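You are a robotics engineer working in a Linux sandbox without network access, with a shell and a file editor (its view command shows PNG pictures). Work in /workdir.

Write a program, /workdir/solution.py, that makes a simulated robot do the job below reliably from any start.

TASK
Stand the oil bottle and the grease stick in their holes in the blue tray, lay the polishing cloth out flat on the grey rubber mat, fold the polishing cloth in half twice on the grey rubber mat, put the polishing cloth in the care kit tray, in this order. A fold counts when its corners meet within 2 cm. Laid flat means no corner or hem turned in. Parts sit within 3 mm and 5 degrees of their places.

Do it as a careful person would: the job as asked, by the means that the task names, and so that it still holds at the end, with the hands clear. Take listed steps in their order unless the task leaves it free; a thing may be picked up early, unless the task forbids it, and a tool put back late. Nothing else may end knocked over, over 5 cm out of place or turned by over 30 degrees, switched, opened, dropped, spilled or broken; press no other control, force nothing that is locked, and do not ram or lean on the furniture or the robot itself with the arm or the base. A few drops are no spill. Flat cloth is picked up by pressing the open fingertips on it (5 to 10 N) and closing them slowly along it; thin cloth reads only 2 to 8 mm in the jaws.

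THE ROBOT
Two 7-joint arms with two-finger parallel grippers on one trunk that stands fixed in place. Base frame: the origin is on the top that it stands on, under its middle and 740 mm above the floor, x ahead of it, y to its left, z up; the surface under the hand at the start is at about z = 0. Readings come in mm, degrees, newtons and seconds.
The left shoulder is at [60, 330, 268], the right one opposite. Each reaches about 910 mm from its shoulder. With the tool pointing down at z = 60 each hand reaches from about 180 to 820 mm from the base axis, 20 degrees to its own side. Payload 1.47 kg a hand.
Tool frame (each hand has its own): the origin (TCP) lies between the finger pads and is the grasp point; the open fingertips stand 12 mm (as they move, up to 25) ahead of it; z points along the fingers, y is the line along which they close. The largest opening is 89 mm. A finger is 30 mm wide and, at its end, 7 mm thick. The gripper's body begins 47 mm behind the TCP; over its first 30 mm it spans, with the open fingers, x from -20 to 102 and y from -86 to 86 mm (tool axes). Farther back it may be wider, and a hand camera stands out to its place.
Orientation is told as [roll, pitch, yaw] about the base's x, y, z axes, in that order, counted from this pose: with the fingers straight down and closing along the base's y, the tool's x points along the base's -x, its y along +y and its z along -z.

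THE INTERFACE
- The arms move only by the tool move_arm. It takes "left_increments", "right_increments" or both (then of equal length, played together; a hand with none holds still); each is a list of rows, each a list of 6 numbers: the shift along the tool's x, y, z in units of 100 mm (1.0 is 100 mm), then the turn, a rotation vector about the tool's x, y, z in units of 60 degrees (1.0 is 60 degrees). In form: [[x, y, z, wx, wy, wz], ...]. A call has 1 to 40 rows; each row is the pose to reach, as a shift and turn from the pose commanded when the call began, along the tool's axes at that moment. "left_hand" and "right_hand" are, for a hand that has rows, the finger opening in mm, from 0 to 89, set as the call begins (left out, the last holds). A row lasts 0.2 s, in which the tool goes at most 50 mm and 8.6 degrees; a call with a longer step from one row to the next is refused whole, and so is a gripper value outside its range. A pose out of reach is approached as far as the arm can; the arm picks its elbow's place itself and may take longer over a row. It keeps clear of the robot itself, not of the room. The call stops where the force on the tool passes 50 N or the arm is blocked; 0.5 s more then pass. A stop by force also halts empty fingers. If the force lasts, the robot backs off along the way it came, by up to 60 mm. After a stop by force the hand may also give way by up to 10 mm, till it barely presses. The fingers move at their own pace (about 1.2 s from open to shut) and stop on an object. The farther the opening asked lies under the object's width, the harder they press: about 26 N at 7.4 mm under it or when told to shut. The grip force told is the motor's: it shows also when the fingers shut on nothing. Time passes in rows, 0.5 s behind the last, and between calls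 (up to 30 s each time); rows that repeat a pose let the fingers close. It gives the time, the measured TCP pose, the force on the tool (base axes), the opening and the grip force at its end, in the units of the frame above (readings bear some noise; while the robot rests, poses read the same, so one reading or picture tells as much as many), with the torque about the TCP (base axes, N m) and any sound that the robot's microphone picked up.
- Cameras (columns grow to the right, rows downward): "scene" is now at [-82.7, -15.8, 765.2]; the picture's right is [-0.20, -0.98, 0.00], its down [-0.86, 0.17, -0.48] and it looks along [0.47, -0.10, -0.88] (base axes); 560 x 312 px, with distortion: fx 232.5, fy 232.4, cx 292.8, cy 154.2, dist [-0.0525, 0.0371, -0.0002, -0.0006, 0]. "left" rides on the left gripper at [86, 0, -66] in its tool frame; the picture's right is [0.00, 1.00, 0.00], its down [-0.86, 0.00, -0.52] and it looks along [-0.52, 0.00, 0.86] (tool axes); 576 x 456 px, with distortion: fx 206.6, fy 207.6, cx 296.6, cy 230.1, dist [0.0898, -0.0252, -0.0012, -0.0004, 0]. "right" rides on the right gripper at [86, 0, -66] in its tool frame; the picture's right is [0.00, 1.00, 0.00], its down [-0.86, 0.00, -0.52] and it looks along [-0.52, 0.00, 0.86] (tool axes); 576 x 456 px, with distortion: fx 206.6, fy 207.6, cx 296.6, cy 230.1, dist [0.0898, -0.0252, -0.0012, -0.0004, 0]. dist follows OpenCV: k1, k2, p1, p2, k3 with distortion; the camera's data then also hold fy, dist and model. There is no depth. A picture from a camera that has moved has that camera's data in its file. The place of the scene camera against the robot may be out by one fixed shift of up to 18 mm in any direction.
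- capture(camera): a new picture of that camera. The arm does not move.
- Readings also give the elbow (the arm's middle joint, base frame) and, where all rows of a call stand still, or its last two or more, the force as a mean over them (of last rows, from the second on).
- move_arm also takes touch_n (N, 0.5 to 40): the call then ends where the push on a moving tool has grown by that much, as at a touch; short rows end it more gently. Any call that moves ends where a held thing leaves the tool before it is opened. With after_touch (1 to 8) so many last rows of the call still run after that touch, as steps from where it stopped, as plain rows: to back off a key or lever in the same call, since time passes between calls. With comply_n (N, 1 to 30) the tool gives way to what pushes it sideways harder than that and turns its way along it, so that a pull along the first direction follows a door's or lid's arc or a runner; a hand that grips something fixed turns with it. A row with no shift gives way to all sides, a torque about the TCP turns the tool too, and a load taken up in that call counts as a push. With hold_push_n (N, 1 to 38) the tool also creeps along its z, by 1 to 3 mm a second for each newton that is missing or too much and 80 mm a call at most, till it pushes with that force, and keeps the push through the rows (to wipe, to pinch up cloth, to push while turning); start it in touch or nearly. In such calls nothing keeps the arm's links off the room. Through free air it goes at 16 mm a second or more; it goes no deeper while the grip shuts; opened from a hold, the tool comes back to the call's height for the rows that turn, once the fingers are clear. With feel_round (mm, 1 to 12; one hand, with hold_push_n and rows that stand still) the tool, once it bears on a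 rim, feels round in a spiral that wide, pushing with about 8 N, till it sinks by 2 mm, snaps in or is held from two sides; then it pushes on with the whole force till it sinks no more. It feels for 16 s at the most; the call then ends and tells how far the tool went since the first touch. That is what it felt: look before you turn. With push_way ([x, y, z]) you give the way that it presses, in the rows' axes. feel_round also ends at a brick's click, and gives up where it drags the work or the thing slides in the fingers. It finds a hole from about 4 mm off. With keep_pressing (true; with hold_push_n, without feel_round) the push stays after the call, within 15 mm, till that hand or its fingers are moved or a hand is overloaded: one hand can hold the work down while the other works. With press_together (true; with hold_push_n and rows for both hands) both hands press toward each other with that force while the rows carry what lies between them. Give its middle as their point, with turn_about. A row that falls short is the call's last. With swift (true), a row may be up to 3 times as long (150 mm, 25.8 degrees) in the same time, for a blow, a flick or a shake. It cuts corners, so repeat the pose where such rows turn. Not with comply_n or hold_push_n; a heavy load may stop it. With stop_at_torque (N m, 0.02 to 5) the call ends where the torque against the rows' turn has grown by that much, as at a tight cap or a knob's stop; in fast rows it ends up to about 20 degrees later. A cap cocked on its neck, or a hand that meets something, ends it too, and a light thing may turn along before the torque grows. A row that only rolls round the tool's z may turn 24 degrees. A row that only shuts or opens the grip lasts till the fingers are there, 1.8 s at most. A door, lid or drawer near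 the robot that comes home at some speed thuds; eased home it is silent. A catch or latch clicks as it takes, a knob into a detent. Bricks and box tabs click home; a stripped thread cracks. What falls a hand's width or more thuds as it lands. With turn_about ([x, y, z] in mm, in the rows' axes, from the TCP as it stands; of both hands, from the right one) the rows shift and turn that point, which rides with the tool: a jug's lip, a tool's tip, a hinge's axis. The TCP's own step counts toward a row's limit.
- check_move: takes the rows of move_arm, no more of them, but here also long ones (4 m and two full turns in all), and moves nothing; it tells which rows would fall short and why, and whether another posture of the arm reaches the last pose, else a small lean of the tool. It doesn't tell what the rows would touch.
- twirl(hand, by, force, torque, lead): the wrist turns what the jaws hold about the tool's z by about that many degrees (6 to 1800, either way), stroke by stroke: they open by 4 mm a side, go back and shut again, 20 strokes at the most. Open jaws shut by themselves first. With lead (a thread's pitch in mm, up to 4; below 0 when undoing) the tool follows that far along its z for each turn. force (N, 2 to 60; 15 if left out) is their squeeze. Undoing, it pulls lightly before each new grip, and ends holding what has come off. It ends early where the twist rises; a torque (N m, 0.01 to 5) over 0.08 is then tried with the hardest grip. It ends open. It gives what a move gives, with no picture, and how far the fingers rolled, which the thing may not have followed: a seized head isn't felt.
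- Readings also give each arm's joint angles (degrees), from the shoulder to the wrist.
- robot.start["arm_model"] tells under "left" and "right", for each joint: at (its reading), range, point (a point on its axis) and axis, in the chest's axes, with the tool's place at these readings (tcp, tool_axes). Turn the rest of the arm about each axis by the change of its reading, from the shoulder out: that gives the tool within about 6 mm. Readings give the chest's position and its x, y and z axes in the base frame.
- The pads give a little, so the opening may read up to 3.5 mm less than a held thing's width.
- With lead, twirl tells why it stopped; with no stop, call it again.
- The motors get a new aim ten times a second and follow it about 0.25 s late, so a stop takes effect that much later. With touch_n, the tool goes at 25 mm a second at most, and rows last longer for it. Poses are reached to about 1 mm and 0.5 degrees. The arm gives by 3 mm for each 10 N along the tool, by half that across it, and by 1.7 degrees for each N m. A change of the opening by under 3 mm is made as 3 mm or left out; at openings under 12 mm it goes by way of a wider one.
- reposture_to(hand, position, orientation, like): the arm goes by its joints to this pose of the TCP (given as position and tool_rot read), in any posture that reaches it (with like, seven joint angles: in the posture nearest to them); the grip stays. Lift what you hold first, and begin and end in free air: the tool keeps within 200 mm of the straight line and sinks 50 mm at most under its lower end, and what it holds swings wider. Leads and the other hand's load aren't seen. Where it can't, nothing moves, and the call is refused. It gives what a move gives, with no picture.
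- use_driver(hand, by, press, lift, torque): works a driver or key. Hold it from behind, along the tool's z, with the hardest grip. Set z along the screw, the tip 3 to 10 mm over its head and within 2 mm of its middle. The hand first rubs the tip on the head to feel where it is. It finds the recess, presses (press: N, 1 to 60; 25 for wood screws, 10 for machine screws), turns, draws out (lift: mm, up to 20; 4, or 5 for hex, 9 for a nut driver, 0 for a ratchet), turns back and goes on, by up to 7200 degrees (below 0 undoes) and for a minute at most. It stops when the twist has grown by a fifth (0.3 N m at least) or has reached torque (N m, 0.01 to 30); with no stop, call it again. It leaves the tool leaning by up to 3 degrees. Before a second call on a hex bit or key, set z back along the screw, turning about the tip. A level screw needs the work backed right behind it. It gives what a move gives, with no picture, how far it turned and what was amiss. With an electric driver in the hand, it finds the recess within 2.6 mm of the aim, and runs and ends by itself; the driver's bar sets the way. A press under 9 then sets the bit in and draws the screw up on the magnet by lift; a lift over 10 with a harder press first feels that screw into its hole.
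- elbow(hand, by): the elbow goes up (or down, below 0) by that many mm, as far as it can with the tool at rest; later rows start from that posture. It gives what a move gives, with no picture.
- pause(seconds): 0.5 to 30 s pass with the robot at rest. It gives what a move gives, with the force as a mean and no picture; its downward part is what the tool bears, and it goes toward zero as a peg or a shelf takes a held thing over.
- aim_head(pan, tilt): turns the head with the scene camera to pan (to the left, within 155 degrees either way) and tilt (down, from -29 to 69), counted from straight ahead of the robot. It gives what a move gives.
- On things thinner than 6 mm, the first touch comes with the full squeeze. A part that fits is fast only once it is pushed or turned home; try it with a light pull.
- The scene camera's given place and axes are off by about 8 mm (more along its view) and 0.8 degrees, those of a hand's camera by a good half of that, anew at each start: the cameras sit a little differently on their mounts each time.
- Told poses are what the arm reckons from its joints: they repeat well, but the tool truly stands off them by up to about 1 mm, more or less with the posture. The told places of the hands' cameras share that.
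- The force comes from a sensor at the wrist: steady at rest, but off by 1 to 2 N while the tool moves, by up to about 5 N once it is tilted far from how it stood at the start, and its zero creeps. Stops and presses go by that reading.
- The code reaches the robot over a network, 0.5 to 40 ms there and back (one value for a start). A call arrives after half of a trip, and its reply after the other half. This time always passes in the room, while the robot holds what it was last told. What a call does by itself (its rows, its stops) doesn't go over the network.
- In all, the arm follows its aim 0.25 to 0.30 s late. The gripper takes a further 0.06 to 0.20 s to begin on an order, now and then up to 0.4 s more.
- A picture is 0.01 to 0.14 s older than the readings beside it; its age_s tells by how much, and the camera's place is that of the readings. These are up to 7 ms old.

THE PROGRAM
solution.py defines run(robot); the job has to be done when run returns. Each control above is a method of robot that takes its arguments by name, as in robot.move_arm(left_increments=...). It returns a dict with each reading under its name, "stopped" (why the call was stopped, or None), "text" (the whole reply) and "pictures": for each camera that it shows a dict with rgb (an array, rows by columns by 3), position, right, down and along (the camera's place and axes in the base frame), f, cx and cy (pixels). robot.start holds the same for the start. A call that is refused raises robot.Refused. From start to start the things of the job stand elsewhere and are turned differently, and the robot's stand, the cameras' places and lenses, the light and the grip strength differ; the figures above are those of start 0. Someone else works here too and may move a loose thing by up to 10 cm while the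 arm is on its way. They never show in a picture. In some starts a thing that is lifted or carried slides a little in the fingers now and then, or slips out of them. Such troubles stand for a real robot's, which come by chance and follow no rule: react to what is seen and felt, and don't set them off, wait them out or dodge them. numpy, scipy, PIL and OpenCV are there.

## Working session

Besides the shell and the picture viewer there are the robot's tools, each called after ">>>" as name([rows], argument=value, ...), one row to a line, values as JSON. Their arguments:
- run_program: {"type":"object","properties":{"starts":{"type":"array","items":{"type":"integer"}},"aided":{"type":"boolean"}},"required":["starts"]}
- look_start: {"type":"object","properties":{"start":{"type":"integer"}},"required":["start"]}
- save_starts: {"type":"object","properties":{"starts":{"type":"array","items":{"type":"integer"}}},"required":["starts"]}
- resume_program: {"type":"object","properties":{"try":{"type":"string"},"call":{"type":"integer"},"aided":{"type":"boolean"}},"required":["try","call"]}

Start 0 reads:
t: 0.0
left_position: [379.8, 97.4, 295.1]
left_tool_rot: [0.0, -0.1, 0.0]
left_contact_force: [0.0, 0.0, 0.0]
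left_torque: [0.0, 0.0, 0.0]
left_finger_gap: 88.9
left_grasp_force: 0.0
left_joint angles: [48.7, -16.5, -11.1, 122.5, -3.3, 73.7, -141.0]
left_elbow: [44.9, 362.0, 564.2]
right_position: [397.8, -236.5, 296.9]
right_tool_rot: [0.0, 0.0, 0.0]
right_contact_force: [0.0, 0.0, 0.0]
right_torque: [0.0, 0.0, 0.0]
right_finger_gap: 88.9
right_grasp_force: 0.0
right_joint angles: [63.7, -33.5, -37.7, 128.9, -20.1, 79.4, -145.2]
right_elbow: [33.0, -458.1, 535.2]
chest position: [-0.0, -0.0, 268.0]
chest axes: [[1.0, 0.0004, 0.0], [-0.0004, 1.0, 0.0], [0.0, 0.0, 1.0]]
head pan, tilt: [-11.5, 61.3]
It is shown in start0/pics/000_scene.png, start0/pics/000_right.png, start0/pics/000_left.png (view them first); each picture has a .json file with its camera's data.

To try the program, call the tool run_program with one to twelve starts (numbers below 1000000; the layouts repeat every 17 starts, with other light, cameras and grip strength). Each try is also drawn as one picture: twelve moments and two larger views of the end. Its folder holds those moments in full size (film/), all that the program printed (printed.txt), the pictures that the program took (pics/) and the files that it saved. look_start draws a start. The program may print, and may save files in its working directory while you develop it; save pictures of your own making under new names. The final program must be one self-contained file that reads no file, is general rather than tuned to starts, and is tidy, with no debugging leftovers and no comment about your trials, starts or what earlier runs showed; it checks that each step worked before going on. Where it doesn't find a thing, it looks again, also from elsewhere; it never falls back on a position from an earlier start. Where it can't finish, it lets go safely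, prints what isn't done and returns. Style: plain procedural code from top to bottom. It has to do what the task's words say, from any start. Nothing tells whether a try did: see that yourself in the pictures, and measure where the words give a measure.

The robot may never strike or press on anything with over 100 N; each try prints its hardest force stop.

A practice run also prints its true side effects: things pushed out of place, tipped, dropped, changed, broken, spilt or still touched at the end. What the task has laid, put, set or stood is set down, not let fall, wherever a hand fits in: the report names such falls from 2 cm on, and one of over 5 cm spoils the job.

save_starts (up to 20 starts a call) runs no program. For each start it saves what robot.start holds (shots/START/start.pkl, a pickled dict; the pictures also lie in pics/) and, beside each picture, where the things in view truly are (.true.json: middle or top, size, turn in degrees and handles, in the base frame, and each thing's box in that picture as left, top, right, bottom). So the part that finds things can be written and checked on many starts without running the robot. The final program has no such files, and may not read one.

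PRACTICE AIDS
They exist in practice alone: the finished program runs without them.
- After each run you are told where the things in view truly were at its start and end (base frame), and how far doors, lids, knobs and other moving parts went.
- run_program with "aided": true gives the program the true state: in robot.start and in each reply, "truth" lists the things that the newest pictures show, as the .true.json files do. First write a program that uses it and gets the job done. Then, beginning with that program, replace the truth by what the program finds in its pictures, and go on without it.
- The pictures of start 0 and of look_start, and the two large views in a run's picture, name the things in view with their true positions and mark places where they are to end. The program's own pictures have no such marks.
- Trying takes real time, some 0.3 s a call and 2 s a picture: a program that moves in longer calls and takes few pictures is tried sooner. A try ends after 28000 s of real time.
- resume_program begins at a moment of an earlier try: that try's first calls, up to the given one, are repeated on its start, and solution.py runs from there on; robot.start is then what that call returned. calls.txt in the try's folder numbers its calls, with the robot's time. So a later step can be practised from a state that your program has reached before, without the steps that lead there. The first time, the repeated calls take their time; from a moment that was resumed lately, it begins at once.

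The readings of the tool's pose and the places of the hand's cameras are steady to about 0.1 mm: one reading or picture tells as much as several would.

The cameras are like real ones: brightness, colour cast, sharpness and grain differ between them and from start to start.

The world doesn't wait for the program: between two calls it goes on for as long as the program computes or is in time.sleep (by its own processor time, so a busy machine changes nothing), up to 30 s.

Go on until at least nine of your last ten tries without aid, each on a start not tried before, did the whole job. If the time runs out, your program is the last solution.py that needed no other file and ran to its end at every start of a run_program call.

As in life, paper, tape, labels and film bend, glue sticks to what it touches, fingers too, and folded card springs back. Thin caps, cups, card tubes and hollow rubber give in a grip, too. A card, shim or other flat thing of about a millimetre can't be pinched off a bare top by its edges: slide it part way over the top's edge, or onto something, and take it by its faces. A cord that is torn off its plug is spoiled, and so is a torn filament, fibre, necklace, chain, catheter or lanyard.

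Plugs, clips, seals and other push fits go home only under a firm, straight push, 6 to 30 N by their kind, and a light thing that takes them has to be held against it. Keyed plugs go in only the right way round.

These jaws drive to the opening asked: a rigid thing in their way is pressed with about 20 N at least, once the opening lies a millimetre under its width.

```bash
cd /workdir; ls -laR . | head -60; for f in start0/pics/*.json; do echo $f; cat $f; echo; done; nproc; free -g; python3 -V; pip list 2>/dev/null
```

```text
.:
total 16
drwxr-xr-x  4 agent agent 4096 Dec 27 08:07 .
drwxr-xr-x 22 root  root  4096 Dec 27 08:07 ..
drwxr-xr-x  2 agent agent 4096 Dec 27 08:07 pics
drwxr-xr-x  3 agent agent 4096 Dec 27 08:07 start0

./pics:
total 8
drwxr-xr-x 2 agent agent 4096 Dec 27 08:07 .
drwxr-xr-x 4 agent agent 4096 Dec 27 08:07 ..

./start0:
total 12
drwxr-xr-x 3 agent agent 4096 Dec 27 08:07 .
drwxr-xr-x 4 agent agent 4096 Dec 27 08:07 ..
drwxr-xr-x 2 agent agent 4096 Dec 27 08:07 pics

./start0/pics:
total 872
drwxr-xr-x 2 agent agent   4096 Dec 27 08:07 .
drwxr-xr-x 3 agent agent   4096 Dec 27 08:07 ..
-rw-r--r-- 1 agent agent    271 Jan  1  1970 000_left.json
-rw-r--r-- 1 agent agent 315722 Jan  1  1970 000_left.png
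-rw-r--r-- 1 agent agent    273 Jan  1  1970 000_right.json
-rw-r--r-- 1 agent agent 300655 Jan  1  1970 000_right.png
-rw-r--r-- 1 agent agent    273 Jan  1  1970 000_scene.json
-rw-r--r-- 1 agent agent 247028 Jan  1  1970 000_scene.png
start0/pics/000_left.json
{"position": [293.3, 96.7, 361.1], "right": [-0.0012, 1.0, 0.0009], "down": [0.8551, 0.0006, 0.5185], "along": [0.5185, 0.0014, -0.8551], "f": 206.6, "cx": 296.6, "cy": 230.1, "fy": 207.6, "dist": [0.0898, -0.0252, -0.0012, -0.0004, 0], "model": "radial", "age_s": 0.027}
start0/pics/000_right.json
{"position": [310.5, -236.3, 363.7], "right": [-0.0011, 1.0, 0.0012], "down": [0.8555, 0.0003, 0.5179], "along": [0.5179, 0.0016, -0.8555], "f": 206.6, "cx": 296.6, "cy": 230.1, "fy": 207.6, "dist": [0.0898, -0.0252, -0.0012, -0.0004, 0], "model": "radial", "age_s": 0.046}
start0/pics/000_scene.json
{"position": [-82.7, -15.8, 765.2], "right": [-0.1991, -0.98, 0.0], "down": [-0.8592, 0.1746, -0.481], "along": [0.4713, -0.0958, -0.8767], "f": 232.5, "cx": 292.8, "cy": 154.2, "fy": 232.4, "dist": [-0.0525, 0.0371, -0.0002, -0.0006, 0], "model": "radial", "age_s": 0.022}
2
               total        used        free      shared  buff/cache   available
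Mem:               3           0           3           0           0           3
Swap:              0           0           0
Python 3.13.15
```

View /workdir/start0/pics/000_scene.png

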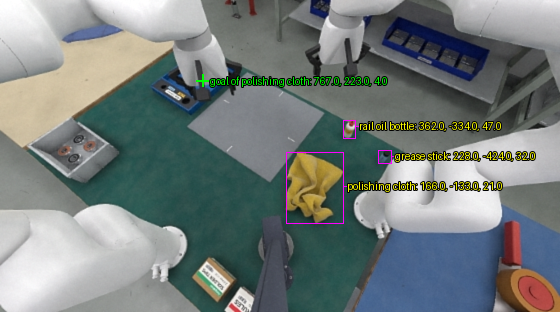

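View /workdir/start0/pics/000_right.png

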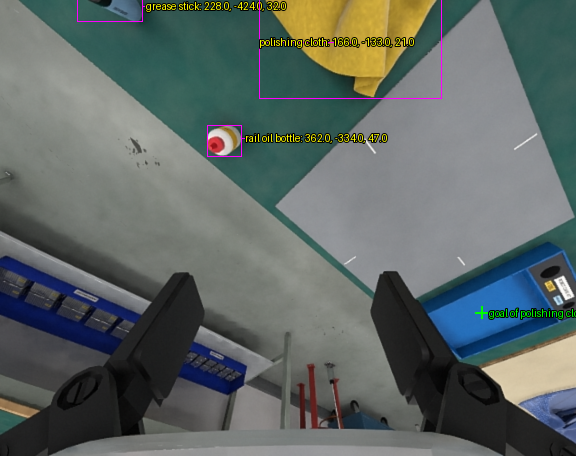

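View /workdir/start0/pics/000_left.png

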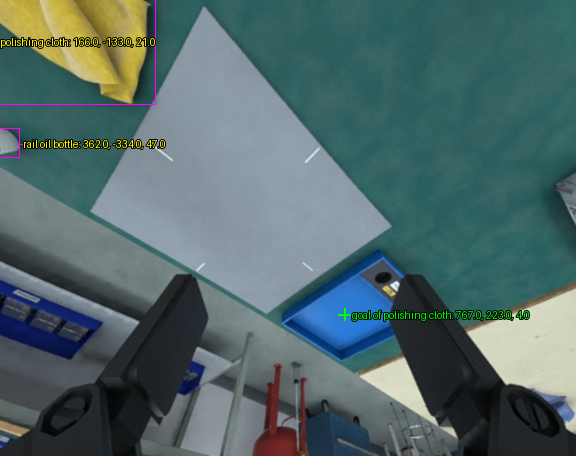

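>>> save_starts(starts=[0,1,2,3,4,5,6,7,8,9,10,11,12,13,14,15,16])

```text
shots/0: start.pkl, pics/000_scene.true.json, pics/000_right.true.json, pics/000_left.true.json
shots/1: start.pkl, pics/000_scene.true.json, pics/000_right.true.json, pics/000_left.true.json
shots/2: start.pkl, pics/000_scene.true.json, pics/000_right.true.json, pics/000_left.true.json
shots/3: start.pkl, pics/000_scene.true.json, pics/000_right.true.json, pics/000_left.true.json
shots/4: start.pkl, pics/000_scene.true.json, pics/000_right.true.json, pics/000_left.true.json
shots/5: start.pkl, pics/000_scene.true.json, pics/000_right.true.json, pics/000_left.true.json
shots/6: start.pkl, pics/000_scene.true.json, pics/000_right.true.json, pics/000_left.true.json
shots/7: start.pkl, pics/000_scene.true.json, pics/000_right.true.json, pics/000_left.true.json
shots/8: start.pkl, pics/000_scene.true.json, pics/000_right.true.json, pics/000_left.true.json
shots/9: start.pkl, pics/000_scene.true.json, pics/000_right.true.json, pics/000_left.true.json
shots/10: start.pkl, pics/000_scene.true.json, pics/000_right.true.json, pics/000_left.true.json
shots/11: start.pkl, pics/000_scene.true.json, pics/000_right.true.json, pics/000_left.true.json
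shots/12: start.pkl, pics/000_scene.true.json, pics/000_right.true.json, pics/000_left.true.json
shots/13: start.pkl, pics/000_scene.true.json, pics/000_right.true.json, pics/000_left.true.json
shots/14: start.pkl, pics/000_scene.true.json, pics/000_right.true.json, pics/000_left.true.json
shots/15: start.pkl, pics/000_scene.true.json, pics/000_right.true.json, pics/000_left.true.json
shots/16: start.pkl, pics/000_scene.true.json, pics/000_right.true.json, pics/000_left.true.json
```

```bash
cd /workdir; ls -R shots | head -40; ls pics | head; python3 -c "import cv2, scipy, numpy, PIL; print(cv2.__version__, scipy.__version__, numpy.__version__, PIL.__version__)"; python3 -c "import matplotlib; print(matplotlib.__version__)"; python3 -c "import mujoco"; which gcc g++ cc
```

```text
shots:
0
1
10
11
12
13
14
15
16
2
3
4
5
6
7
8
9

shots/0:
pics
start.pkl

shots/0/pics:
000_left.json
000_left.png
000_left.true.json
000_right.json
000_right.png
000_right.true.json
000_scene.json
000_scene.png
000_scene.true.json

shots/1:
pics
start.pkl

shots/1/pics:
000_left.json
4.12.0 1.16.1 2.3.5 12.3.0Traceback (most recent call last):
  File "<string>", line 1, in <module>
    import matplotlib; print(matplotlib.__version__)
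    ^^^^^^^^^^^^^^^^^
ModuleNotFoundError: No module named 'matplotlib'
which: no gcc in (/usr/local/sbin:/usr/local/bin:/usr/sbin:/usr/bin:/sbin:/bin)
which: no g++ in (/usr/local/sbin:/usr/local/bin:/usr/sbin:/usr/bin:/sbin:/bin)
which: no cc in (/usr/local/sbin:/usr/local/bin:/usr/sbin:/usr/bin:/sbin:/bin)
```

```bash
cd /workdir; cat shots/0/pics/*.true.json; python3 -c "
import pickle, pprint
s=pickle.load(open('shots/0/start.pkl','rb'))
for k,v in s.items():
    if k=='pictures':
        for c,p in v.items():
            print(c,{a:(b if a!='rgb' else b.shape) for a,b in p.items()})
    else:
        print(k); pprint.pprint(v,width=200)
"
```

```text
{"time_s": 0.0, "things": [{"name": "rail oil bottle", "centre": [362.0, -334.0, 47.0], "size": [32.0, 32.0, 94.0], "yaw": -113.0, "tilt": 0, "foot_top_z": [0.0, 94.0], "box": [-15, 128, 19, 157]}, {"name": "grease stick", "centre": [228.0, -424.0, 32.0], "size": [22.0, 22.0, 64.0], "yaw": -62.0, "tilt": 0, "foot_top_z": [0.0, 64.0]}, {"name": "polishing cloth", "centre": [166.0, -133.0, 21.0], "corners": [[311.0, -124.0, 13.0], [110.0, -49.0, 12.0], [59.0, -165.0, 2.0], [211.0, -272.0, 1.0]], "top_z": 68.0, "own_corners": [[68.0, -195.0, 1.0], [131.0, -88.0, 1.0], [266.0, -163.0, 1.0], [211.0, -272.0, 1.0]], "lies_open": 0.29, "box": [-14, -18, 155, 104]}, {"name": "grey rubber mat", "top": [491.0, 4.0, 3.0], "size": [410.0, 370.0], "yaw": 45.0}, {"name": "care kit tray", "top": [767.0, 223.0, 4.0], "size": [224.0, 224.0], "yaw": 45.0}]}{"time_s": 0.0, "things": [{"name": "rail oil bottle", "centre": [362.0, -334.0, 47.0], "size": [32.0, 32.0, 94.0], "yaw": -113.0, "tilt": 0, "foot_top_z": [0.0, 94.0], "box": [207, 125, 241, 156]}, {"name": "grease stick", "centre": [228.0, -424.0, 32.0], "size": [22.0, 22.0, 64.0],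 "yaw": -62.0, "tilt": 0, "foot_top_z": [0.0, 64.0], "box": [77, -18, 142, 21]}, {"name": "polishing cloth", "centre": [166.0, -133.0, 21.0], "corners": [[311.0, -124.0, 13.0], [110.0, -49.0, 12.0], [59.0, -165.0, 2.0], [211.0, -272.0, 1.0]], "top_z": 68.0, "own_corners": [[68.0, -195.0, 1.0], [131.0, -88.0, 1.0], [266.0, -163.0, 1.0], [211.0, -272.0, 1.0]], "lies_open": 0.29, "box": [259, -18, 441, 98]}, {"name": "grey rubber mat", "top": [491.0, 4.0, 3.0], "size": [410.0, 370.0], "yaw": 45.0}, {"name": "care kit tray", "top": [767.0, 223.0, 4.0], "size": [224.0, 224.0], "yaw": 45.0}]}{"time_s": 0.0, "things": [{"name": "rail oil bottle", "centre": [362.0, -334.0, 47.0], "size": [32.0, 32.0, 94.0], "yaw": -113.0, "tilt": 0, "foot_top_z": [0.0, 94.0], "box": [343, 120, 355, 138]}, {"name": "grease stick", "centre": [228.0, -424.0, 32.0], "size": [22.0, 22.0, 64.0], "yaw": -62.0, "tilt": 0, "foot_top_z": [0.0, 64.0], "box": [378, 150, 391, 163]}, {"name": "polishing cloth", "centre": [166.0, -133.0, 21.0], "corners": [[311.0, -124.0, 13.0], [110.0, -49.0, 12.0], [59.0, -165.0, 2.0], [211.0, -272.0, 1.0]], "top_z": 68.0, "own_corners": [[68.0, -195.0, 1.0], [131.0, -88.0, 1.0], [266.0, -163.0, 1.0], [211.0, -272.0, 1.0]], "lies_open": 0.29, "box": [286, 152, 343, 223]}, {"name": "grey rubber mat", "top": [491.0, 4.0, 3.0], "size": [410.0, 370.0], "yaw": 45.0}, {"name": "care kit tray", "top": [767.0, 223.0, 4.0], "size": [224.0, 224.0], "yaw": 45.0}]}stopped
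None
text
('t: 0.0\n'
 'left_position: [379.8, 97.4, 295.1]\n'
 'left_tool_rot: [0.0, -0.1, 0.0]\n'
 'left_contact_force: [0.0, 0.0, 0.0]\n'
 'left_torque: [0.0, 0.0, 0.0]\n'
 'left_finger_gap: 88.9\n'
 'left_grasp_force: 0.0\n'
 'left_joint angles: [48.7, -16.5, -11.1, 122.5, -3.3, 73.7, -141.0]\n'
 'left_elbow: [44.9, 362.0, 564.2]\n'
 'right_position: [397.8, -236.5, 296.9]\n'
 'right_tool_rot: [0.0, 0.0, 0.0]\n'
 'right_contact_force: [0.0, 0.0, 0.0]\n'
 'right_torque: [0.0, 0.0, 0.0]\n'
 'right_finger_gap: 88.9\n'
 'right_grasp_force: 0.0\n'
 'right_joint angles: [63.7, -33.5, -37.7, 128.9, -20.1, 79.4, -145.2]\n'
 'right_elbow: [33.0, -458.1, 535.2]\n'
 'chest position: [-0.0, -0.0, 268.0]\n'
 'chest axes: [[1.0, 0.0004, 0.0], [-0.0004, 1.0, 0.0], [0.0, 0.0, 1.0]]\n'
 'head pan, tilt: [-11.5, 61.3]')
t
0.0
left_position
[379.8, 97.4, 295.1]
left_tool_rot
[0.0, -0.1, 0.0]
left_contact_force
[0.0, 0.0, 0.0]
left_torque
[0.0, 0.0, 0.0]
left_finger_gap
88.9
left_grasp_force
0.0
left_joint angles
[48.7, -16.5, -11.1, 122.5, -3.3, 73.7, -141.0]
left_elbow
[44.9, 362.0, 564.2]
right_position
[397.8, -236.5, 296.9]
right_tool_rot
[0.0, 0.0, 0.0]
right_contact_force
[0.0, 0.0, 0.0]
right_torque
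[0.0, 0.0, 0.0]
right_finger_gap
88.9
right_grasp_force
0.0
right_joint angles
[63.7, -33.5, -37.7, 128.9, -20.1, 79.4, -145.2]
right_elbow
[33.0, -458.1, 535.2]
chest position
[-0.0, -0.0, 268.0]
chest axes
[[1.0, 0.0004, 0.0], [-0.0004, 1.0, 0.0], [0.0, 0.0, 1.0]]
head pan, tilt
[-11.5, 61.3]
scene {'position': array([-82.7, -15.8, 765.2]), 'right': array([-0.1991, -0.98  ,  0.    ]), 'down': array([-0.8592,  0.1746, -0.481 ]), 'along': array([ 0.4713, -0.0958, -0.8767]), 'f': 232.5, 'cx': 292.8, 'cy': 154.2, 'fy': 232.4, 'dist': array([-0.0525,  0.0371, -0.0002, -0.0006,  0.    ]), 'model': 'radial', 'age_s': 0.022, 'rgb': (312, 560, 3)}
right {'position': array([ 310.5, -236.3,  363.7]), 'right': array([-0.0011,  1.    ,  0.0012]), 'down': array([8.555e-01, 3.000e-04, 5.179e-01]), 'along': array([ 0.5179,  0.0016, -0.8555]), 'f': 206.6, 'cx': 296.6, 'cy': 230.1, 'fy': 207.6, 'dist': array([ 0.0898, -0.0252, -0.0012, -0.0004,  0.    ]), 'model': 'radial', 'age_s': 0.046, 'rgb': (456, 576, 3)}
left {'position': array([293.3,  96.7, 361.1]), 'right': array([-1.2e-03,  1.0e+00,  9.0e-04]), 'down': array([8.551e-01, 6.000e-04, 5.185e-01]), 'along': array([ 0.5185,  0.0014, -0.8551]), 'f': 206.6, 'cx': 296.6, 'cy': 230.1, 'fy': 207.6, 'dist': array([ 0.0898, -0.0252, -0.0012, -0.0004,  0.    ]), 'model': 'radial', 'age_s': 0.027, 'rgb': (456, 576, 3)}
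arm_model
{'left': {'at': [48.75, -16.52, -11.1, 122.5, -3.33, 73.71, -141.0],
          'axis': [[0.0, 0.0, -1.0], [0.7518, 0.6594, 0.0], [0.1875, -0.2138, -0.9587], [0.616, 0.7858, -0.0547], [-0.746, 0.6043, 0.2797], [0.6297, 0.7769, 0.0011], [-0.0013, -0.0003, 1.0]],
          'point': [[60.0, 330.0, 0.0], [60.0, 330.0, 0.0], [5.1, 392.6, 280.9], [45.2, 362.2, 295.6], [320.3, 145.0, 274.1], [320.3, 145.0, 274.1], [379.5, 97.2, 177.1]],
          'range': [[-175.0, 175.0], [-116.0, 118.0], [-175.0, 175.0], [-3.0, 181.0], [-175.0, 175.0], [-95.0, 178.0], [-175.0, 175.0]],
          'slides': [False, False, False, False, False, False, False],
          'tcp': [379.7, 97.2, 27.3],
          'tool_axes': [[-1.0, 0.0004, -0.0013], [0.0004, 1.0, 0.0003], [0.0013, 0.0003, -1.0]]},
 'right': {'at': [63.75, -33.53, -37.7, 128.94, -20.08, 79.37, -145.16],
           'axis': [[0.0, 0.0, 1.0], [-0.8969, 0.4423, 0.0], [-0.2443, -0.4954, 0.8336], [-0.4842, 0.8071, 0.3378], [0.807, 0.5611, -0.184], [-0.5708, 0.8211, 0.0004], [0.0002, 0.0006, -1.0]],
           'point': [[60.0, -330.0, 0.0], [60.0, -330.0, 0.0], [-11.6, -475.2, 244.3], [32.5, -458.3, 267.2], [335.1, -280.3, 275.7], [335.1, -280.3, 275.7], [397.5, -236.9, 178.8]],
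           'range': [[-175.0, 175.0], [-116.0, 118.0], [-175.0, 175.0], [-3.0, 181.0], [-175.0, 175.0], [-95.0, 178.0], [-175.0, 175.0]],
           'slides': [False, False, False, False, False, False, False],
           'tcp': [397.6, -236.8, 29.0],
           'tool_axes': [[-1.0, 0.0005, -0.0002], [0.0005, 1.0, 0.0006], [0.0002, 0.0006, -1.0]]}}
```

```bash
cd /workdir; mkdir -p tmp; python3 -c "
import cv2, numpy as np
for g,ids in enumerate([range(0,9),range(9,17)]):
    ims=[cv2.imread(f'shots/{i}/pics/000_scene.png') for i in ids]
    for im,i in zip(ims,ids): cv2.putText(im,str(i),(5,20),0,0.7,(0,0,255),2)
    print([i.shape for i in ims])
    while len(ims)<9: ims.append(np.zeros_like(ims[0]))
    cv2.imwrite(f'tmp/m{g}.png',np.vstack([np.hstack(ims[i*3:i*3+3]) for i in range(3)]))
"
```

```text
[(312, 560, 3), (312, 560, 3), (312, 560, 3), (312, 560, 3), (312, 560, 3), (312, 560, 3), (312, 560, 3), (312, 560, 3), (312, 560, 3)]
[(312, 560, 3), (312, 560, 3), (312, 560, 3), (312, 560, 3), (312, 560, 3), (312, 560, 3), (312, 560, 3), (312, 560, 3)]
```

View /workdir/tmp/m0.png

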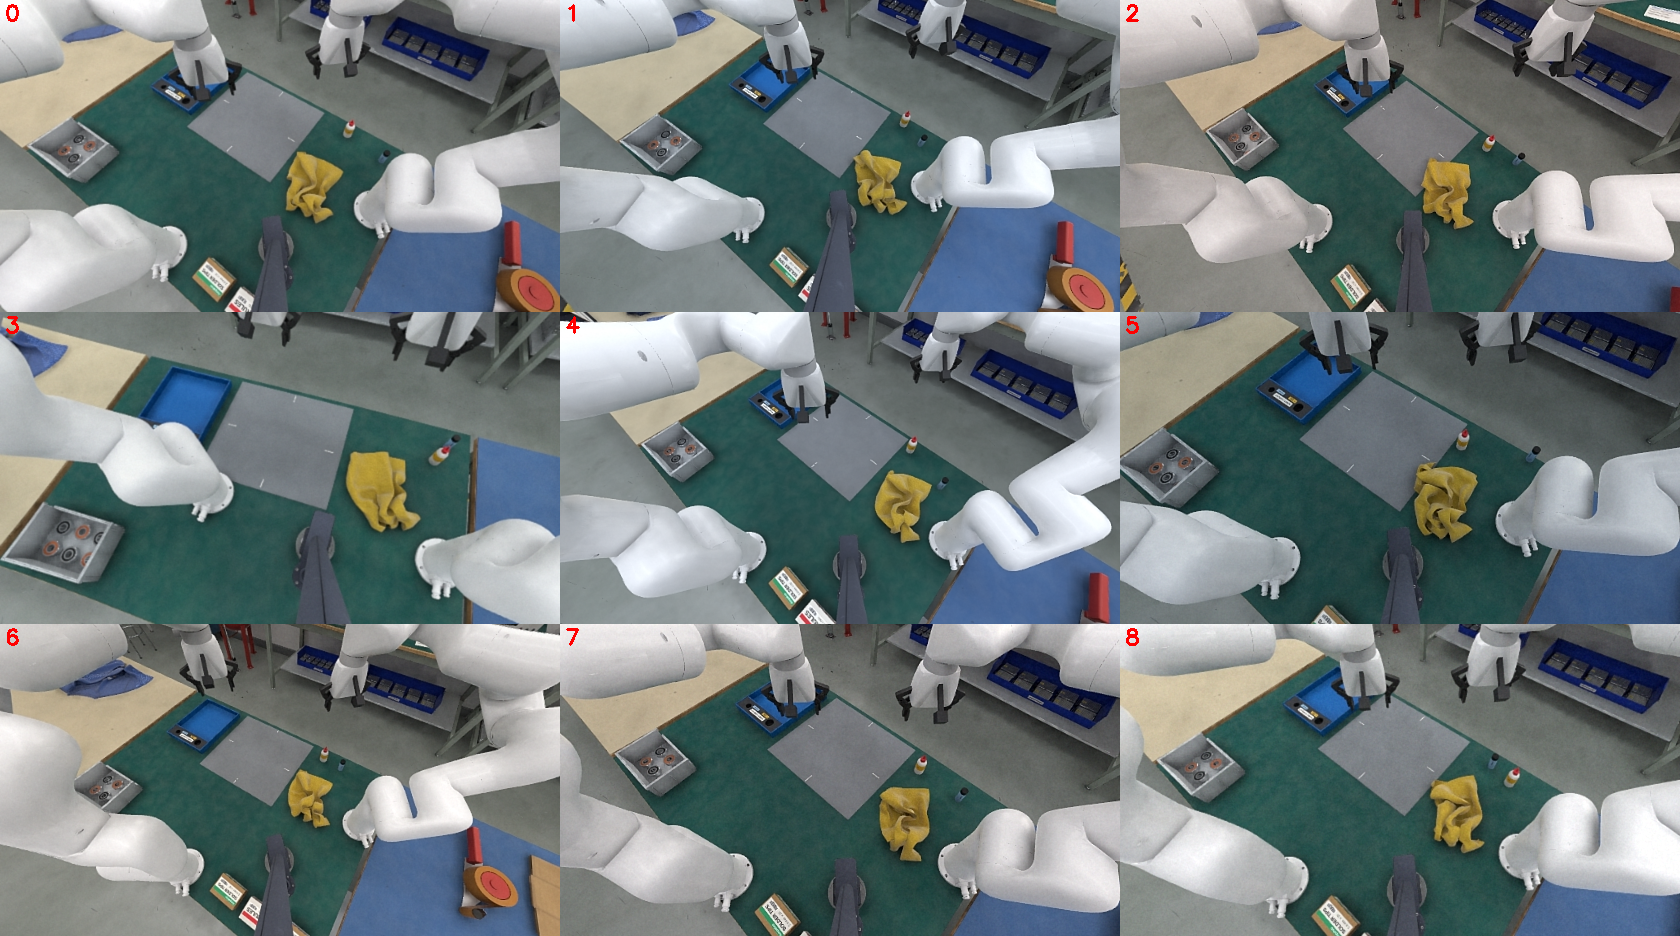

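View /workdir/tmp/m1.png

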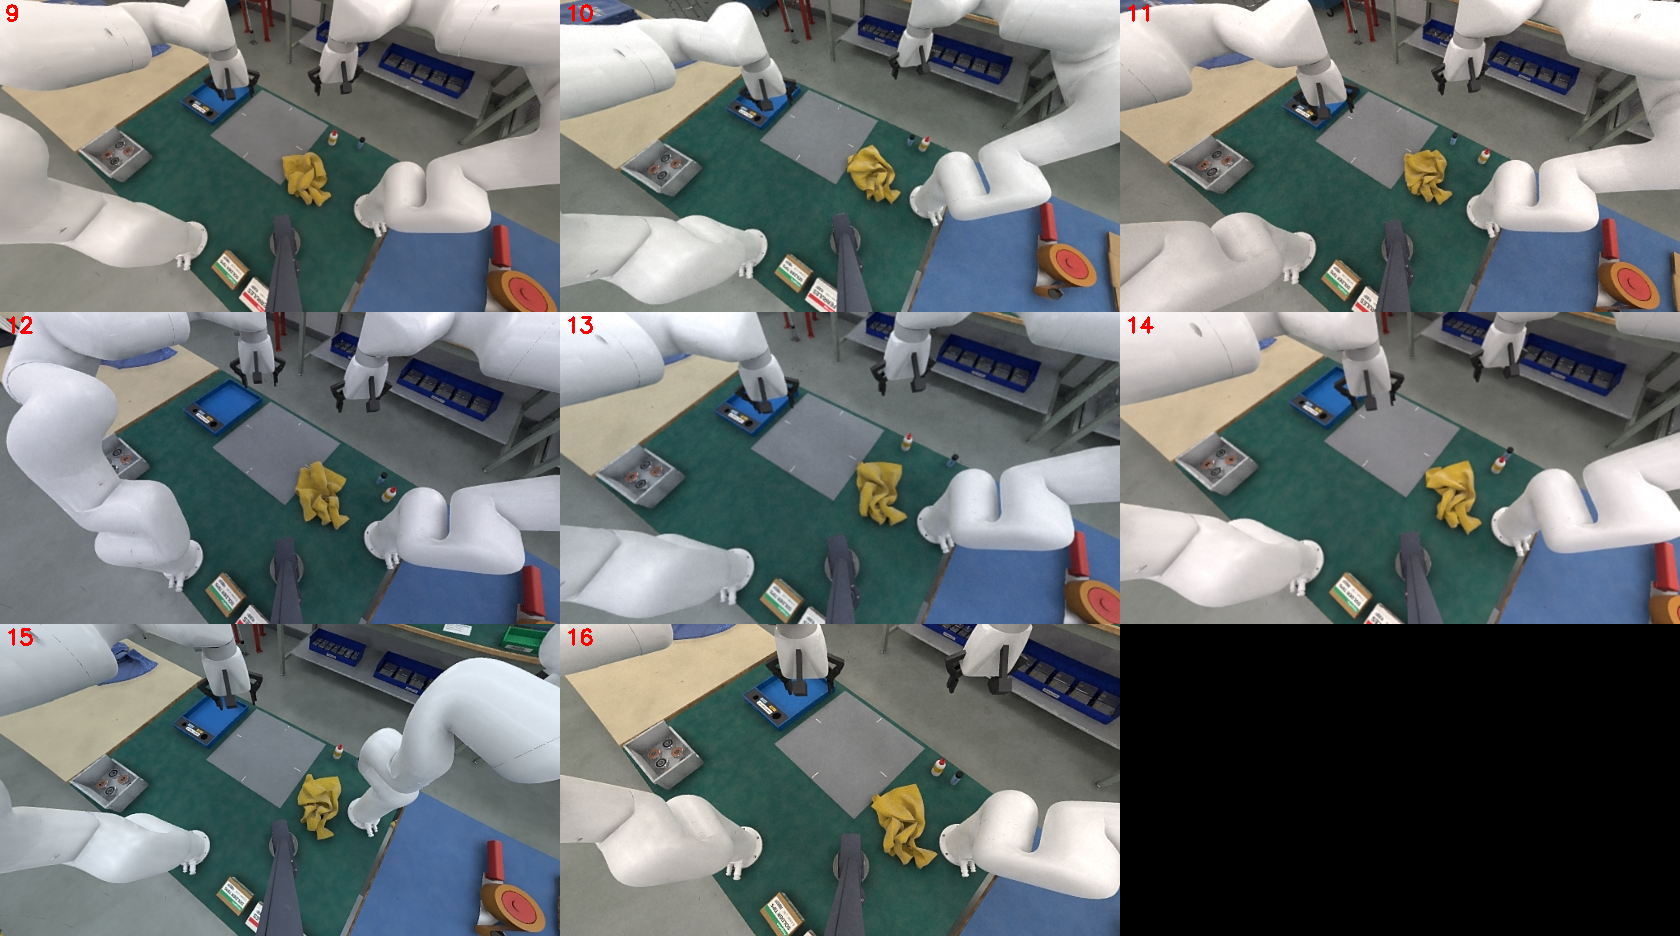

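```bash
cd /workdir; python3 -c "
import json,pickle
for i in range(17):
    th={}
    for c in ['scene','left','right']:
        for t in json.load(open(f'shots/{i}/pics/000_{c}.true.json'))['things']: th[t['name']]=t
    s=pickle.load(open(f'shots/{i}/start.pkl','rb'))
    print(i, s['left_position'], s['right_position'], s['head pan, tilt'], s['chest position'])
    for n,t in th.items():
        print('   ',n,{k:v for k,v in t.items() if k not in('name','box','corners','foot_top_z')})
"
```

```text
0 [379.8, 97.4, 295.1] [397.8, -236.5, 296.9] [-11.5, 61.3] [-0.0, -0.0, 268.0]
    rail oil bottle {'centre': [362.0, -334.0, 47.0], 'size': [32.0, 32.0, 94.0], 'yaw': -113.0, 'tilt': 0}
    grease stick {'centre': [228.0, -424.0, 32.0], 'size': [22.0, 22.0, 64.0], 'yaw': -62.0, 'tilt': 0}
    polishing cloth {'centre': [166.0, -133.0, 21.0], 'top_z': 68.0, 'own_corners': [[68.0, -195.0, 1.0], [131.0, -88.0, 1.0], [266.0, -163.0, 1.0], [211.0, -272.0, 1.0]], 'lies_open': 0.29}
    grey rubber mat {'top': [491.0, 4.0, 3.0], 'size': [410.0, 370.0], 'yaw': 45.0}
    care kit tray {'top': [767.0, 223.0, 4.0], 'size': [224.0, 224.0], 'yaw': 45.0}
1 [386.4, 65.6, 290.5] [414.1, -337.3, 302.0] [-9.2, 65.2] [-0.1, -0.1, 268.0]
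    rail oil bottle {'centre': [341.0, -310.0, 47.0], 'size': [32.0, 32.0, 94.0], 'yaw': 86.0, 'tilt': 0}
    grease stick {'centre': [238.0, -353.0, 32.0], 'size': [22.0, 22.0, 64.0], 'yaw': 35.0, 'tilt': 0}
    polishing cloth {'centre': [94.0, -140.0, 21.0], 'top_z': 66.0, 'own_corners': [[26.0, -224.0, 1.0], [30.0, -101.0, 3.0], [213.0, -136.0, 1.0], [172.0, -257.0, 1.0]], 'lies_open': 0.29}
    grey rubber mat {'top': [421.0, 4.0, 3.0], 'size': [410.0, 370.0], 'yaw': 45.0}
    care kit tray {'centre': [675.0, 244.0, 15.0], 'size': [234.0, 294.0, 30.0], 'yaw': 45.0, 'tilt': 0}
2 [377.3, 102.1, 290.7] [375.9, -328.4, 350.1] [-0.3, 62.9] [-0.0, -0.0, 268.0]
    rail oil bottle {'centre': [335.0, -291.0, 47.0], 'size': [32.0, 32.0, 94.0], 'yaw': 10.0, 'tilt': 0}
    grease stick {'centre': [269.0, -391.0, 32.0], 'size': [22.0, 22.0, 64.0], 'yaw': 32.0, 'tilt': 0}
    polishing cloth {'centre': [149.0, -114.0, 21.0], 'top_z': 70.0, 'own_corners': [[71.0, -188.0, 1.0], [102.0, -72.0, 1.0], [257.0, -110.0, 4.0], [263.0, -213.0, 1.0]], 'lies_open': 0.3}
    grey rubber mat {'top': [421.0, 4.0, 3.0], 'size': [410.0, 370.0], 'yaw': 45.0}
    care kit tray {'centre': [675.0, 244.0, 15.0], 'size': [234.0, 294.0, 30.0], 'yaw': 45.0, 'tilt': 0}
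3 [389.5, 250.0, 308.2] [379.3, -97.3, 346.7] [17.5, 65.1] [-0.1, -0.0, 268.0]
    rail oil bottle {'centre': [364.0, -288.0, 47.0], 'size': [32.0, 32.0, 94.0], 'yaw': 104.0, 'tilt': 0}
    grease stick {'centre': [426.0, -323.0, 32.0], 'size': [22.0, 22.0, 64.0], 'yaw': -8.0, 'tilt': 0}
    polishing cloth {'centre': [202.0, -149.0, 17.0], 'top_z': 63.0, 'own_corners': [[175.0, -255.0, 1.0], [129.0, -136.0, 1.0], [291.0, -80.0, 1.0], [338.0, -200.0, 1.0]], 'lies_open': 0.34}
    grey rubber mat {'top': [295.0, 200.0, 3.0], 'size': [410.0, 370.0], 'yaw': 90.0}
    care kit tray {'centre': [305.0, 550.0, 15.0], 'size': [234.0, 294.0, 30.0], 'yaw': 90.0, 'tilt': 0}
4 [380.6, 91.8, 287.5] [565.1, -311.4, 243.4] [-2.8, 60.1] [-0.0, 0.2, 268.0]
    rail oil bottle {'centre': [424.0, -268.0, 47.0], 'size': [32.0, 32.0, 94.0], 'yaw': 171.0, 'tilt': 0}
    grease stick {'centre': [254.0, -351.0, 32.0], 'size': [22.0, 22.0, 64.0], 'yaw': 160.0, 'tilt': 0}
    polishing cloth {'centre': [185.0, -189.0, 21.0], 'top_z': 66.0, 'own_corners': [[85.0, -235.0, 1.0], [143.0, -126.0, 1.0], [287.0, -209.0, 1.0], [263.0, -322.0, 1.0]], 'lies_open': 0.32}
    grey rubber mat {'top': [491.0, 4.0, 3.0], 'size': [410.0, 370.0], 'yaw': 45.0}
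    care kit tray {'top': [767.0, 223.0, 4.0], 'size': [224.0, 224.0], 'yaw': 45.0}
5 [388.5, 48.0, 324.4] [377.3, -267.3, 313.2] [-8.5, 62.9] [0.0, 0.0, 267.9]
    rail oil bottle {'centre': [328.0, -231.0, 47.0], 'size': [32.0, 32.0, 94.0], 'yaw': 63.0, 'tilt': 0}
    grease stick {'centre': [249.0, -431.0, 32.0], 'size': [22.0, 22.0, 64.0], 'yaw': 11.0, 'tilt': 0}
    polishing cloth {'centre': [151.0, -128.0, 20.0], 'top_z': 61.0, 'own_corners': [[69.0, -194.0, 1.0], [106.0, -78.0, 1.0], [282.0, -141.0, 6.0], [219.0, -255.0, 1.0]], 'lies_open': 0.3}
    grey rubber mat {'top': [421.0, 4.0, 3.0], 'size': [410.0, 370.0], 'yaw': 45.0}
    care kit tray {'top': [696.0, 223.0, 4.0], 'size': [224.0, 224.0], 'yaw': 45.0}
6 [527.1, 83.4, 350.2] [407.5, -318.9, 304.7] [-13.4, 60.6] [0.2, -0.1, 268.0]
    rail oil bottle {'centre': [393.0, -293.0, 47.0], 'size': [32.0, 32.0, 94.0], 'yaw': 39.0, 'tilt': 0}
    grease stick {'centre': [324.0, -353.0, 32.0], 'size': [22.0, 22.0, 64.0], 'yaw': 163.0, 'tilt': 0}
    polishing cloth {'centre': [208.0, -165.0, 19.0], 'top_z': 68.0, 'own_corners': [[120.0, -215.0, 1.0], [166.0, -111.0, 1.0], [317.0, -199.0, 1.0], [258.0, -293.0, 1.0]], 'lies_open': 0.3}
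    grey rubber mat {'top': [491.0, 4.0, 3.0], 'size': [410.0, 370.0], 'yaw': 45.0}
    care kit tray {'centre': [746.0, 244.0, 15.0], 'size': [234.0, 294.0, 30.0], 'yaw': 45.0, 'tilt': 0}
7 [449.7, 111.0, 254.6] [404.8, -224.0, 266.8] [-3.6, 59.6] [-0.2, -0.1, 268.0]
    rail oil bottle {'centre': [389.0, -267.0, 47.0], 'size': [32.0, 32.0, 94.0], 'yaw': 133.0, 'tilt': 0}
    grease stick {'centre': [273.0, -380.0, 32.0], 'size': [22.0, 22.0, 64.0], 'yaw': -116.0, 'tilt': 0}
    polishing cloth {'centre': [200.0, -181.0, 23.0], 'top_z': 71.0, 'own_corners': [[94.0, -222.0, 1.0], [164.0, -114.0, 1.0], [308.0, -204.0, 1.0], [315.0, -289.0, 1.0]], 'lies_open': 0.29}
    grey rubber mat {'top': [491.0, 4.0, 3.0], 'size': [410.0, 370.0], 'yaw': 45.0}
    care kit tray {'centre': [746.0, 244.0, 15.0], 'size': [234.0, 294.0, 30.0], 'yaw': 45.0, 'tilt': 0}
8 [458.9, 56.1, 241.3] [400.7, -230.6, 294.5] [-5.8, 59.7] [0.0, 0.1, 268.0]
    rail oil bottle {'centre': [296.0, -363.0, 47.0], 'size': [32.0, 32.0, 94.0], 'yaw': -149.0, 'tilt': 0}
    grease stick {'centre': [366.0, -320.0, 32.0], 'size': [22.0, 22.0, 64.0], 'yaw': -125.0, 'tilt': 0}
    polishing cloth {'centre': [203.0, -164.0, 20.0], 'top_z': 56.0, 'own_corners': [[122.0, -221.0, 1.0], [141.0, -112.0, 1.0], [316.0, -171.0, 1.0], [338.0, -253.0, 1.0]], 'lies_open': 0.29}
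    grey rubber mat {'top': [491.0, 4.0, 3.0], 'size': [410.0, 370.0], 'yaw': 45.0}
    care kit tray {'centre': [746.0, 244.0, 15.0], 'size': [234.0, 294.0, 30.0], 'yaw': 45.0, 'tilt': 0}
9 [453.5, 93.1, 272.4] [406.7, -221.4, 291.9] [-9.4, 60.1] [0.0, 0.2, 268.0]
    rail oil bottle {'centre': [381.0, -262.0, 47.0], 'size': [32.0, 32.0, 94.0], 'yaw': 49.0, 'tilt': 0}
    grease stick {'centre': [341.0, -375.0, 32.0], 'size': [22.0, 22.0, 64.0], 'yaw': 75.0, 'tilt': 0}
    polishing cloth {'centre': [222.0, -111.0, 23.0], 'top_z': 70.0, 'own_corners': [[154.0, -186.0, 1.0], [157.0, -67.0, 1.0], [311.0, -87.0, 4.0], [229.0, -199.0, 4.0]], 'lies_open': 0.29}
    grey rubber mat {'top': [491.0, 4.0, 3.0], 'size': [410.0, 370.0], 'yaw': 45.0}
    care kit tray {'centre': [746.0, 244.0, 15.0], 'size': [234.0, 294.0, 30.0], 'yaw': 45.0, 'tilt': 0}
10 [445.7, 124.7, 262.8] [472.9, -355.5, 263.9] [-13.9, 60.6] [0.0, 0.1, 268.1]
    rail oil bottle {'centre': [284.0, -412.0, 47.0], 'size': [32.0, 32.0, 94.0], 'yaw': 117.0, 'tilt': 0}
    grease stick {'centre': [319.0, -365.0, 32.0], 'size': [22.0, 22.0, 64.0], 'yaw': -125.0, 'tilt': 0}
    polishing cloth {'centre': [210.0, -163.0, 17.0], 'top_z': 56.0, 'own_corners': [[133.0, -238.0, 1.0], [137.0, -117.0, 1.0], [326.0, -133.0, 3.0], [357.0, -206.0, 1.0]], 'lies_open': 0.31}
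    grey rubber mat {'top': [491.0, 4.0, 3.0], 'size': [410.0, 370.0], 'yaw': 45.0}
    care kit tray {'centre': [746.0, 244.0, 15.0], 'size': [234.0, 294.0, 30.0], 'yaw': 45.0, 'tilt': 0}
11 [375.5, 110.0, 300.6] [379.1, -265.3, 316.3] [-11.4, 59.5] [-0.1, 0.0, 267.7]
    rail oil bottle {'centre': [264.0, -402.0, 47.0], 'size': [32.0, 32.0, 94.0], 'yaw': -178.0, 'tilt': 0}
    grease stick {'centre': [375.0, -309.0, 32.0], 'size': [22.0, 22.0, 64.0], 'yaw': 38.0, 'tilt': 0}
    polishing cloth {'centre': [234.0, -154.0, 18.0], 'top_z': 62.0, 'own_corners': [[162.0, -225.0, 1.0], [171.0, -105.0, 2.0], [330.0, -138.0, 4.0], [355.0, -232.0, 1.0]], 'lies_open': 0.28}
    grey rubber mat {'top': [491.0, 4.0, 3.0], 'size': [410.0, 370.0], 'yaw': 45.0}
    care kit tray {'top': [767.0, 223.0, 4.0], 'size': [224.0, 224.0], 'yaw': 45.0}
12 [545.5, 39.4, 284.5] [394.0, -242.8, 297.3] [-6.0, 58.9] [-0.1, -0.0, 268.0]
    rail oil bottle {'centre': [208.0, -389.0, 47.0], 'size': [32.0, 32.0, 94.0], 'yaw': -156.0, 'tilt': 0}
    grease stick {'centre': [276.0, -384.0, 32.0], 'size': [22.0, 22.0, 64.0], 'yaw': 138.0, 'tilt': 0}
    polishing cloth {'centre': [232.0, -144.0, 20.0], 'top_z': 63.0, 'own_corners': [[158.0, -224.0, 1.0], [161.0, -102.0, 3.0], [328.0, -138.0, 4.0], [303.0, -259.0, 1.0]], 'lies_open': 0.32}
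    grey rubber mat {'top': [491.0, 4.0, 3.0], 'size': [410.0, 370.0], 'yaw': 45.0}
    care kit tray {'centre': [746.0, 244.0, 15.0], 'size': [234.0, 294.0, 30.0], 'yaw': 45.0, 'tilt': 0}
13 [450.6, 104.9, 258.4] [388.7, -250.5, 311.4] [-13.0, 61.0] [0.1, 0.0, 267.8]
    rail oil bottle {'centre': [376.0, -329.0, 47.0], 'size': [32.0, 32.0, 94.0], 'yaw': 148.0, 'tilt': 0}
    grease stick {'centre': [264.0, -471.0, 32.0], 'size': [22.0, 22.0, 64.0], 'yaw': 135.0, 'tilt': 0}
    polishing cloth {'centre': [205.0, -166.0, 21.0], 'top_z': 64.0, 'own_corners': [[119.0, -239.0, 1.0], [159.0, -120.0, 1.0], [309.0, -176.0, 1.0], [302.0, -289.0, 1.0]], 'lies_open': 0.3}
    grey rubber mat {'top': [491.0, 4.0, 3.0], 'size': [410.0, 370.0], 'yaw': 45.0}
    care kit tray {'centre': [746.0, 244.0, 15.0], 'size': [234.0, 294.0, 30.0], 'yaw': 45.0, 'tilt': 0}
14 [389.6, 41.6, 289.1] [470.6, -327.2, 261.5] [-9.2, 61.0] [-0.0, 0.1, 268.1]
    rail oil bottle {'centre': [269.0, -351.0, 47.0], 'size': [32.0, 32.0, 94.0], 'yaw': 167.0, 'tilt': 0}
    grease stick {'centre': [310.0, -402.0, 32.0], 'size': [22.0, 22.0, 64.0], 'yaw': 137.0, 'tilt': 0}
    polishing cloth {'centre': [186.0, -168.0, 18.0], 'top_z': 58.0, 'own_corners': [[102.0, -232.0, 1.0], [133.0, -116.0, 1.0], [310.0, -154.0, 8.0], [319.0, -259.0, 10.0]], 'lies_open': 0.3}
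    grey rubber mat {'top': [491.0, 4.0, 3.0], 'size': [410.0, 370.0], 'yaw': 45.0}
    care kit tray {'top': [767.0, 223.0, 4.0], 'size': [224.0, 224.0], 'yaw': 45.0}
15 [387.6, 56.9, 336.5] [174.1, -713.7, 310.4] [-11.5, 64.8] [0.1, -0.0, 268.1]
    rail oil bottle {'centre': [336.0, -303.0, 47.0], 'size': [32.0, 32.0, 94.0], 'yaw': 12.0, 'tilt': 0}
    grease stick {'centre': [272.0, -375.0, 32.0], 'size': [22.0, 22.0, 64.0], 'yaw': 173.0, 'tilt': 0}
    polishing cloth {'centre': [125.0, -162.0, 17.0], 'top_z': 53.0, 'own_corners': [[20.0, -184.0, 1.0], [87.0, -81.0, 1.0], [232.0, -181.0, 1.0], [237.0, -277.0, 2.0]], 'lies_open': 0.3}
    grey rubber mat {'top': [421.0, 4.0, 3.0], 'size': [410.0, 370.0], 'yaw': 45.0}
    care kit tray {'top': [696.0, 223.0, 4.0], 'size': [224.0, 224.0], 'yaw': 45.0}
16 [380.1, 93.2, 321.5] [360.2, -290.7, 341.3] [-1.3, 64.0] [0.1, 0.1, 268.0]
    rail oil bottle {'centre': [310.0, -296.0, 47.0], 'size': [32.0, 32.0, 94.0], 'yaw': -97.0, 'tilt': 0}
    grease stick {'centre': [271.0, -350.0, 32.0], 'size': [22.0, 22.0, 64.0], 'yaw': 58.0, 'tilt': 0}
    polishing cloth {'centre': [114.0, -156.0, 19.0], 'top_z': 67.0, 'own_corners': [[46.0, -236.0, 1.0], [29.0, -123.0, 3.0], [211.0, -136.0, 1.0], [266.0, -220.0, 1.0]], 'lies_open': 0.29}
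    grey rubber mat {'top': [421.0, 4.0, 3.0], 'size': [410.0, 370.0], 'yaw': 45.0}
    care kit tray {'centre': [675.0, 244.0, 15.0], 'size': [234.0, 294.0, 30.0], 'yaw': 45.0, 'tilt': 0}
```

```bash
mkdir -p /workdir/dev && cd /workdir/dev && cat > base0.py <<'EOF'
import pickle, time
import numpy as np
import cv2
from scipy.spatial.transform import Rotation as Rot

DOWN = np.diag([-1.0, 1.0, -1.0])
S = {}

def rot_of(rpy):
    return Rot.from_euler("xyz", rpy, degrees=True).as_matrix() @ DOWN

def rpy_of(R):
    return Rot.from_matrix(R @ DOWN).as_euler("xyz", degrees=True)

def tool(yaw, pitch=0.0, roll=0.0):
    return rot_of([roll, pitch, yaw])

def measured(h):
    r = S["last"]
    return np.array(r[h + "_position"], float), rot_of(r[h + "_tool_rot"])

def begin(robot):
    S["robot"] = robot
    S["last"] = robot.start
    S["cmd"] = {h: measured(h) for h in ("left", "right")}
    S["n"] = 0

def note(r):
    S["last"] = r
    return r

def sample(p0, R0, way, step, turn):
    out = []
    for p1, R1 in way:
        p1 = np.array(p1, float)
        rv = Rot.from_matrix(R0.T @ R1).as_rotvec()
        n = max(1, int(np.ceil(max(np.linalg.norm(p1 - p0) / step, np.degrees(np.linalg.norm(rv)) / turn))))
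        for i in range(1, n + 1):
            out.append((p0 + (p1 - p0) * i / n, R0 @ Rot.from_rotvec(rv * i / n).as_matrix()))
        p0, R0 = p1, R1
    return out

def play(paths, grip=None, **kw):
    n = max(len(v) for v in paths.values())
    paths = {h: v + [v[-1]] * (n - len(v)) for h, v in paths.items()}
    for k in range(0, n, 40):
        args = dict(kw)
        for h, v in paths.items():
            p0, R0 = S["cmd"][h]
            args[h + "_increments"] = [[float(a) for a in np.r_[R0.T @ (p - p0) / 100, np.degrees(Rot.from_matrix(R0.T @ R).as_rotvec()) / 60]] for p, R in v[k:k + 40]]
            if grip and h in grip and k == 0:
                args[h + "_hand"] = float(grip[h])
        r = note(S["robot"].move_arm(**args))
        for h, v in paths.items():
            want = v[min(k + 40, n) - 1]
            m = measured(h)
            if r["stopped"] or "hold_push_n" in kw or np.linalg.norm(m[0] - want[0]) > 8:
                S["cmd"][h] = m
            else:
                S["cmd"][h] = want
        if r["stopped"]:
            break
    return r

def go(h, *way, step=45, turn=8, grip=None, hold=0, **kw):
    p0, R0 = S["cmd"][h]
    way = [w if isinstance(w, tuple) else (w, None) for w in way]
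    full = []
    R = R0
    for p, Rn in way:
        R = R if Rn is None else Rn
        full.append((p, R))
    path = sample(p0, R0, full, step, turn)
    path += [path[-1]] * hold
    return play({h: path}, grip=None if grip is None else {h: grip}, **kw)

def go2(wl, wr, step=45, turn=8, grip=None, hold=0, **kw):
    cur = dict(S["cmd"])
    paths = {"left": [], "right": []}
    for a, b in zip(wl, wr):
        tg = {}
        n = 1
        for h, w in (("left", a), ("right", b)):
            w = w if isinstance(w, tuple) else (w, cur[h][1])
            tg[h] = (np.array(w[0], float), w[1])
            n = max(n, len(sample(*cur[h], [tg[h]], step, turn)))
        for h in tg:
            p0, R0 = cur[h]; p1, R1 = tg[h]
            rv = Rot.from_matrix(R0.T @ R1).as_rotvec()
            paths[h] += [(p0 + (p1 - p0) * i / n, R0 @ Rot.from_rotvec(rv * i / n).as_matrix()) for i in range(1, n + 1)]
            cur[h] = tg[h]
    for h in paths:
        paths[h] += [paths[h][-1]] * hold
    return play(paths, grip=grip, **kw)

def fingers(h, gap, rows=1, **kw):
    return play({h: [S["cmd"][h]] * rows}, grip={h: gap}, **kw)

def snap(cam, name=None):
    r = S["robot"].capture(camera=cam)
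    pic = r["pictures"][cam]
    S["n"] += 1
    d = {k: v for k, v in r.items() if k != "pictures"}
    d.update({k: v for k, v in S["last"].items() if k not in d and k != "pictures"})
    d["pic"] = pic; d["cam"] = cam
    pickle.dump(d, open("v%03d_%s.pkl" % (S["n"], name or cam), "wb"))
    S["truth"] = r.get("truth")
    return pic

def show(tag=""):
    r = S["last"]
    print(tag, "t", r.get("t"), "stopped", r["stopped"])
    for h in ("left", "right"):
        print("   ", h, r.get(h + "_position"), r.get(h + "_tool_rot"), "F", r.get(h + "_contact_force"), "gap", r.get(h + "_finger_gap"), r.get(h + "_grasp_force"), r.get(h + "_joint angles"))

def true(name):
    for t in S["truth"]:
        if t["name"] == name:
            return t
EOF
cat > e1.py <<'EOF'
def run(robot):
    begin(robot)
    print(robot.start.get("truth"))
    r = go("left", ([640, 280, 200], tool(0)))
    print(r["text"]); print(r.keys(), r["pictures"].keys())
    snap("left", "tray0"); print(S["truth"])
    go("left", ([660, 330, 110], tool(0)))
    show()
    snap("left", "tray1")
    go("left", ([660, 330, 130], tool(45)))
    show()
    snap("left", "tray2")
    go("right", ([240, -150, 200], tool(0)))
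    show()
    snap("right", "cloth0")
    go("right", ([240, -150, 200], tool(0, 31)))
    snap("right", "cloth1")
    go("right", ([170, -150, 130], tool(0, 0)))
    snap("right", "cloth2")
    go("right", ([330, -334, 140], tool(0, 0)))
    snap("right", "bottle")
    go("right", ([200, -424, 140], tool(0, 0)), ([200, -424, 100], tool(0, 0)))
    snap("right", "stick")
    show()
    r = robot.aim_head(pan=0, tilt=55); print(r["text"], r["pictures"].keys())
    snap("scene")
EOF
cat base0.py e1.py > ../solution.py
```

```text
(no output)
```

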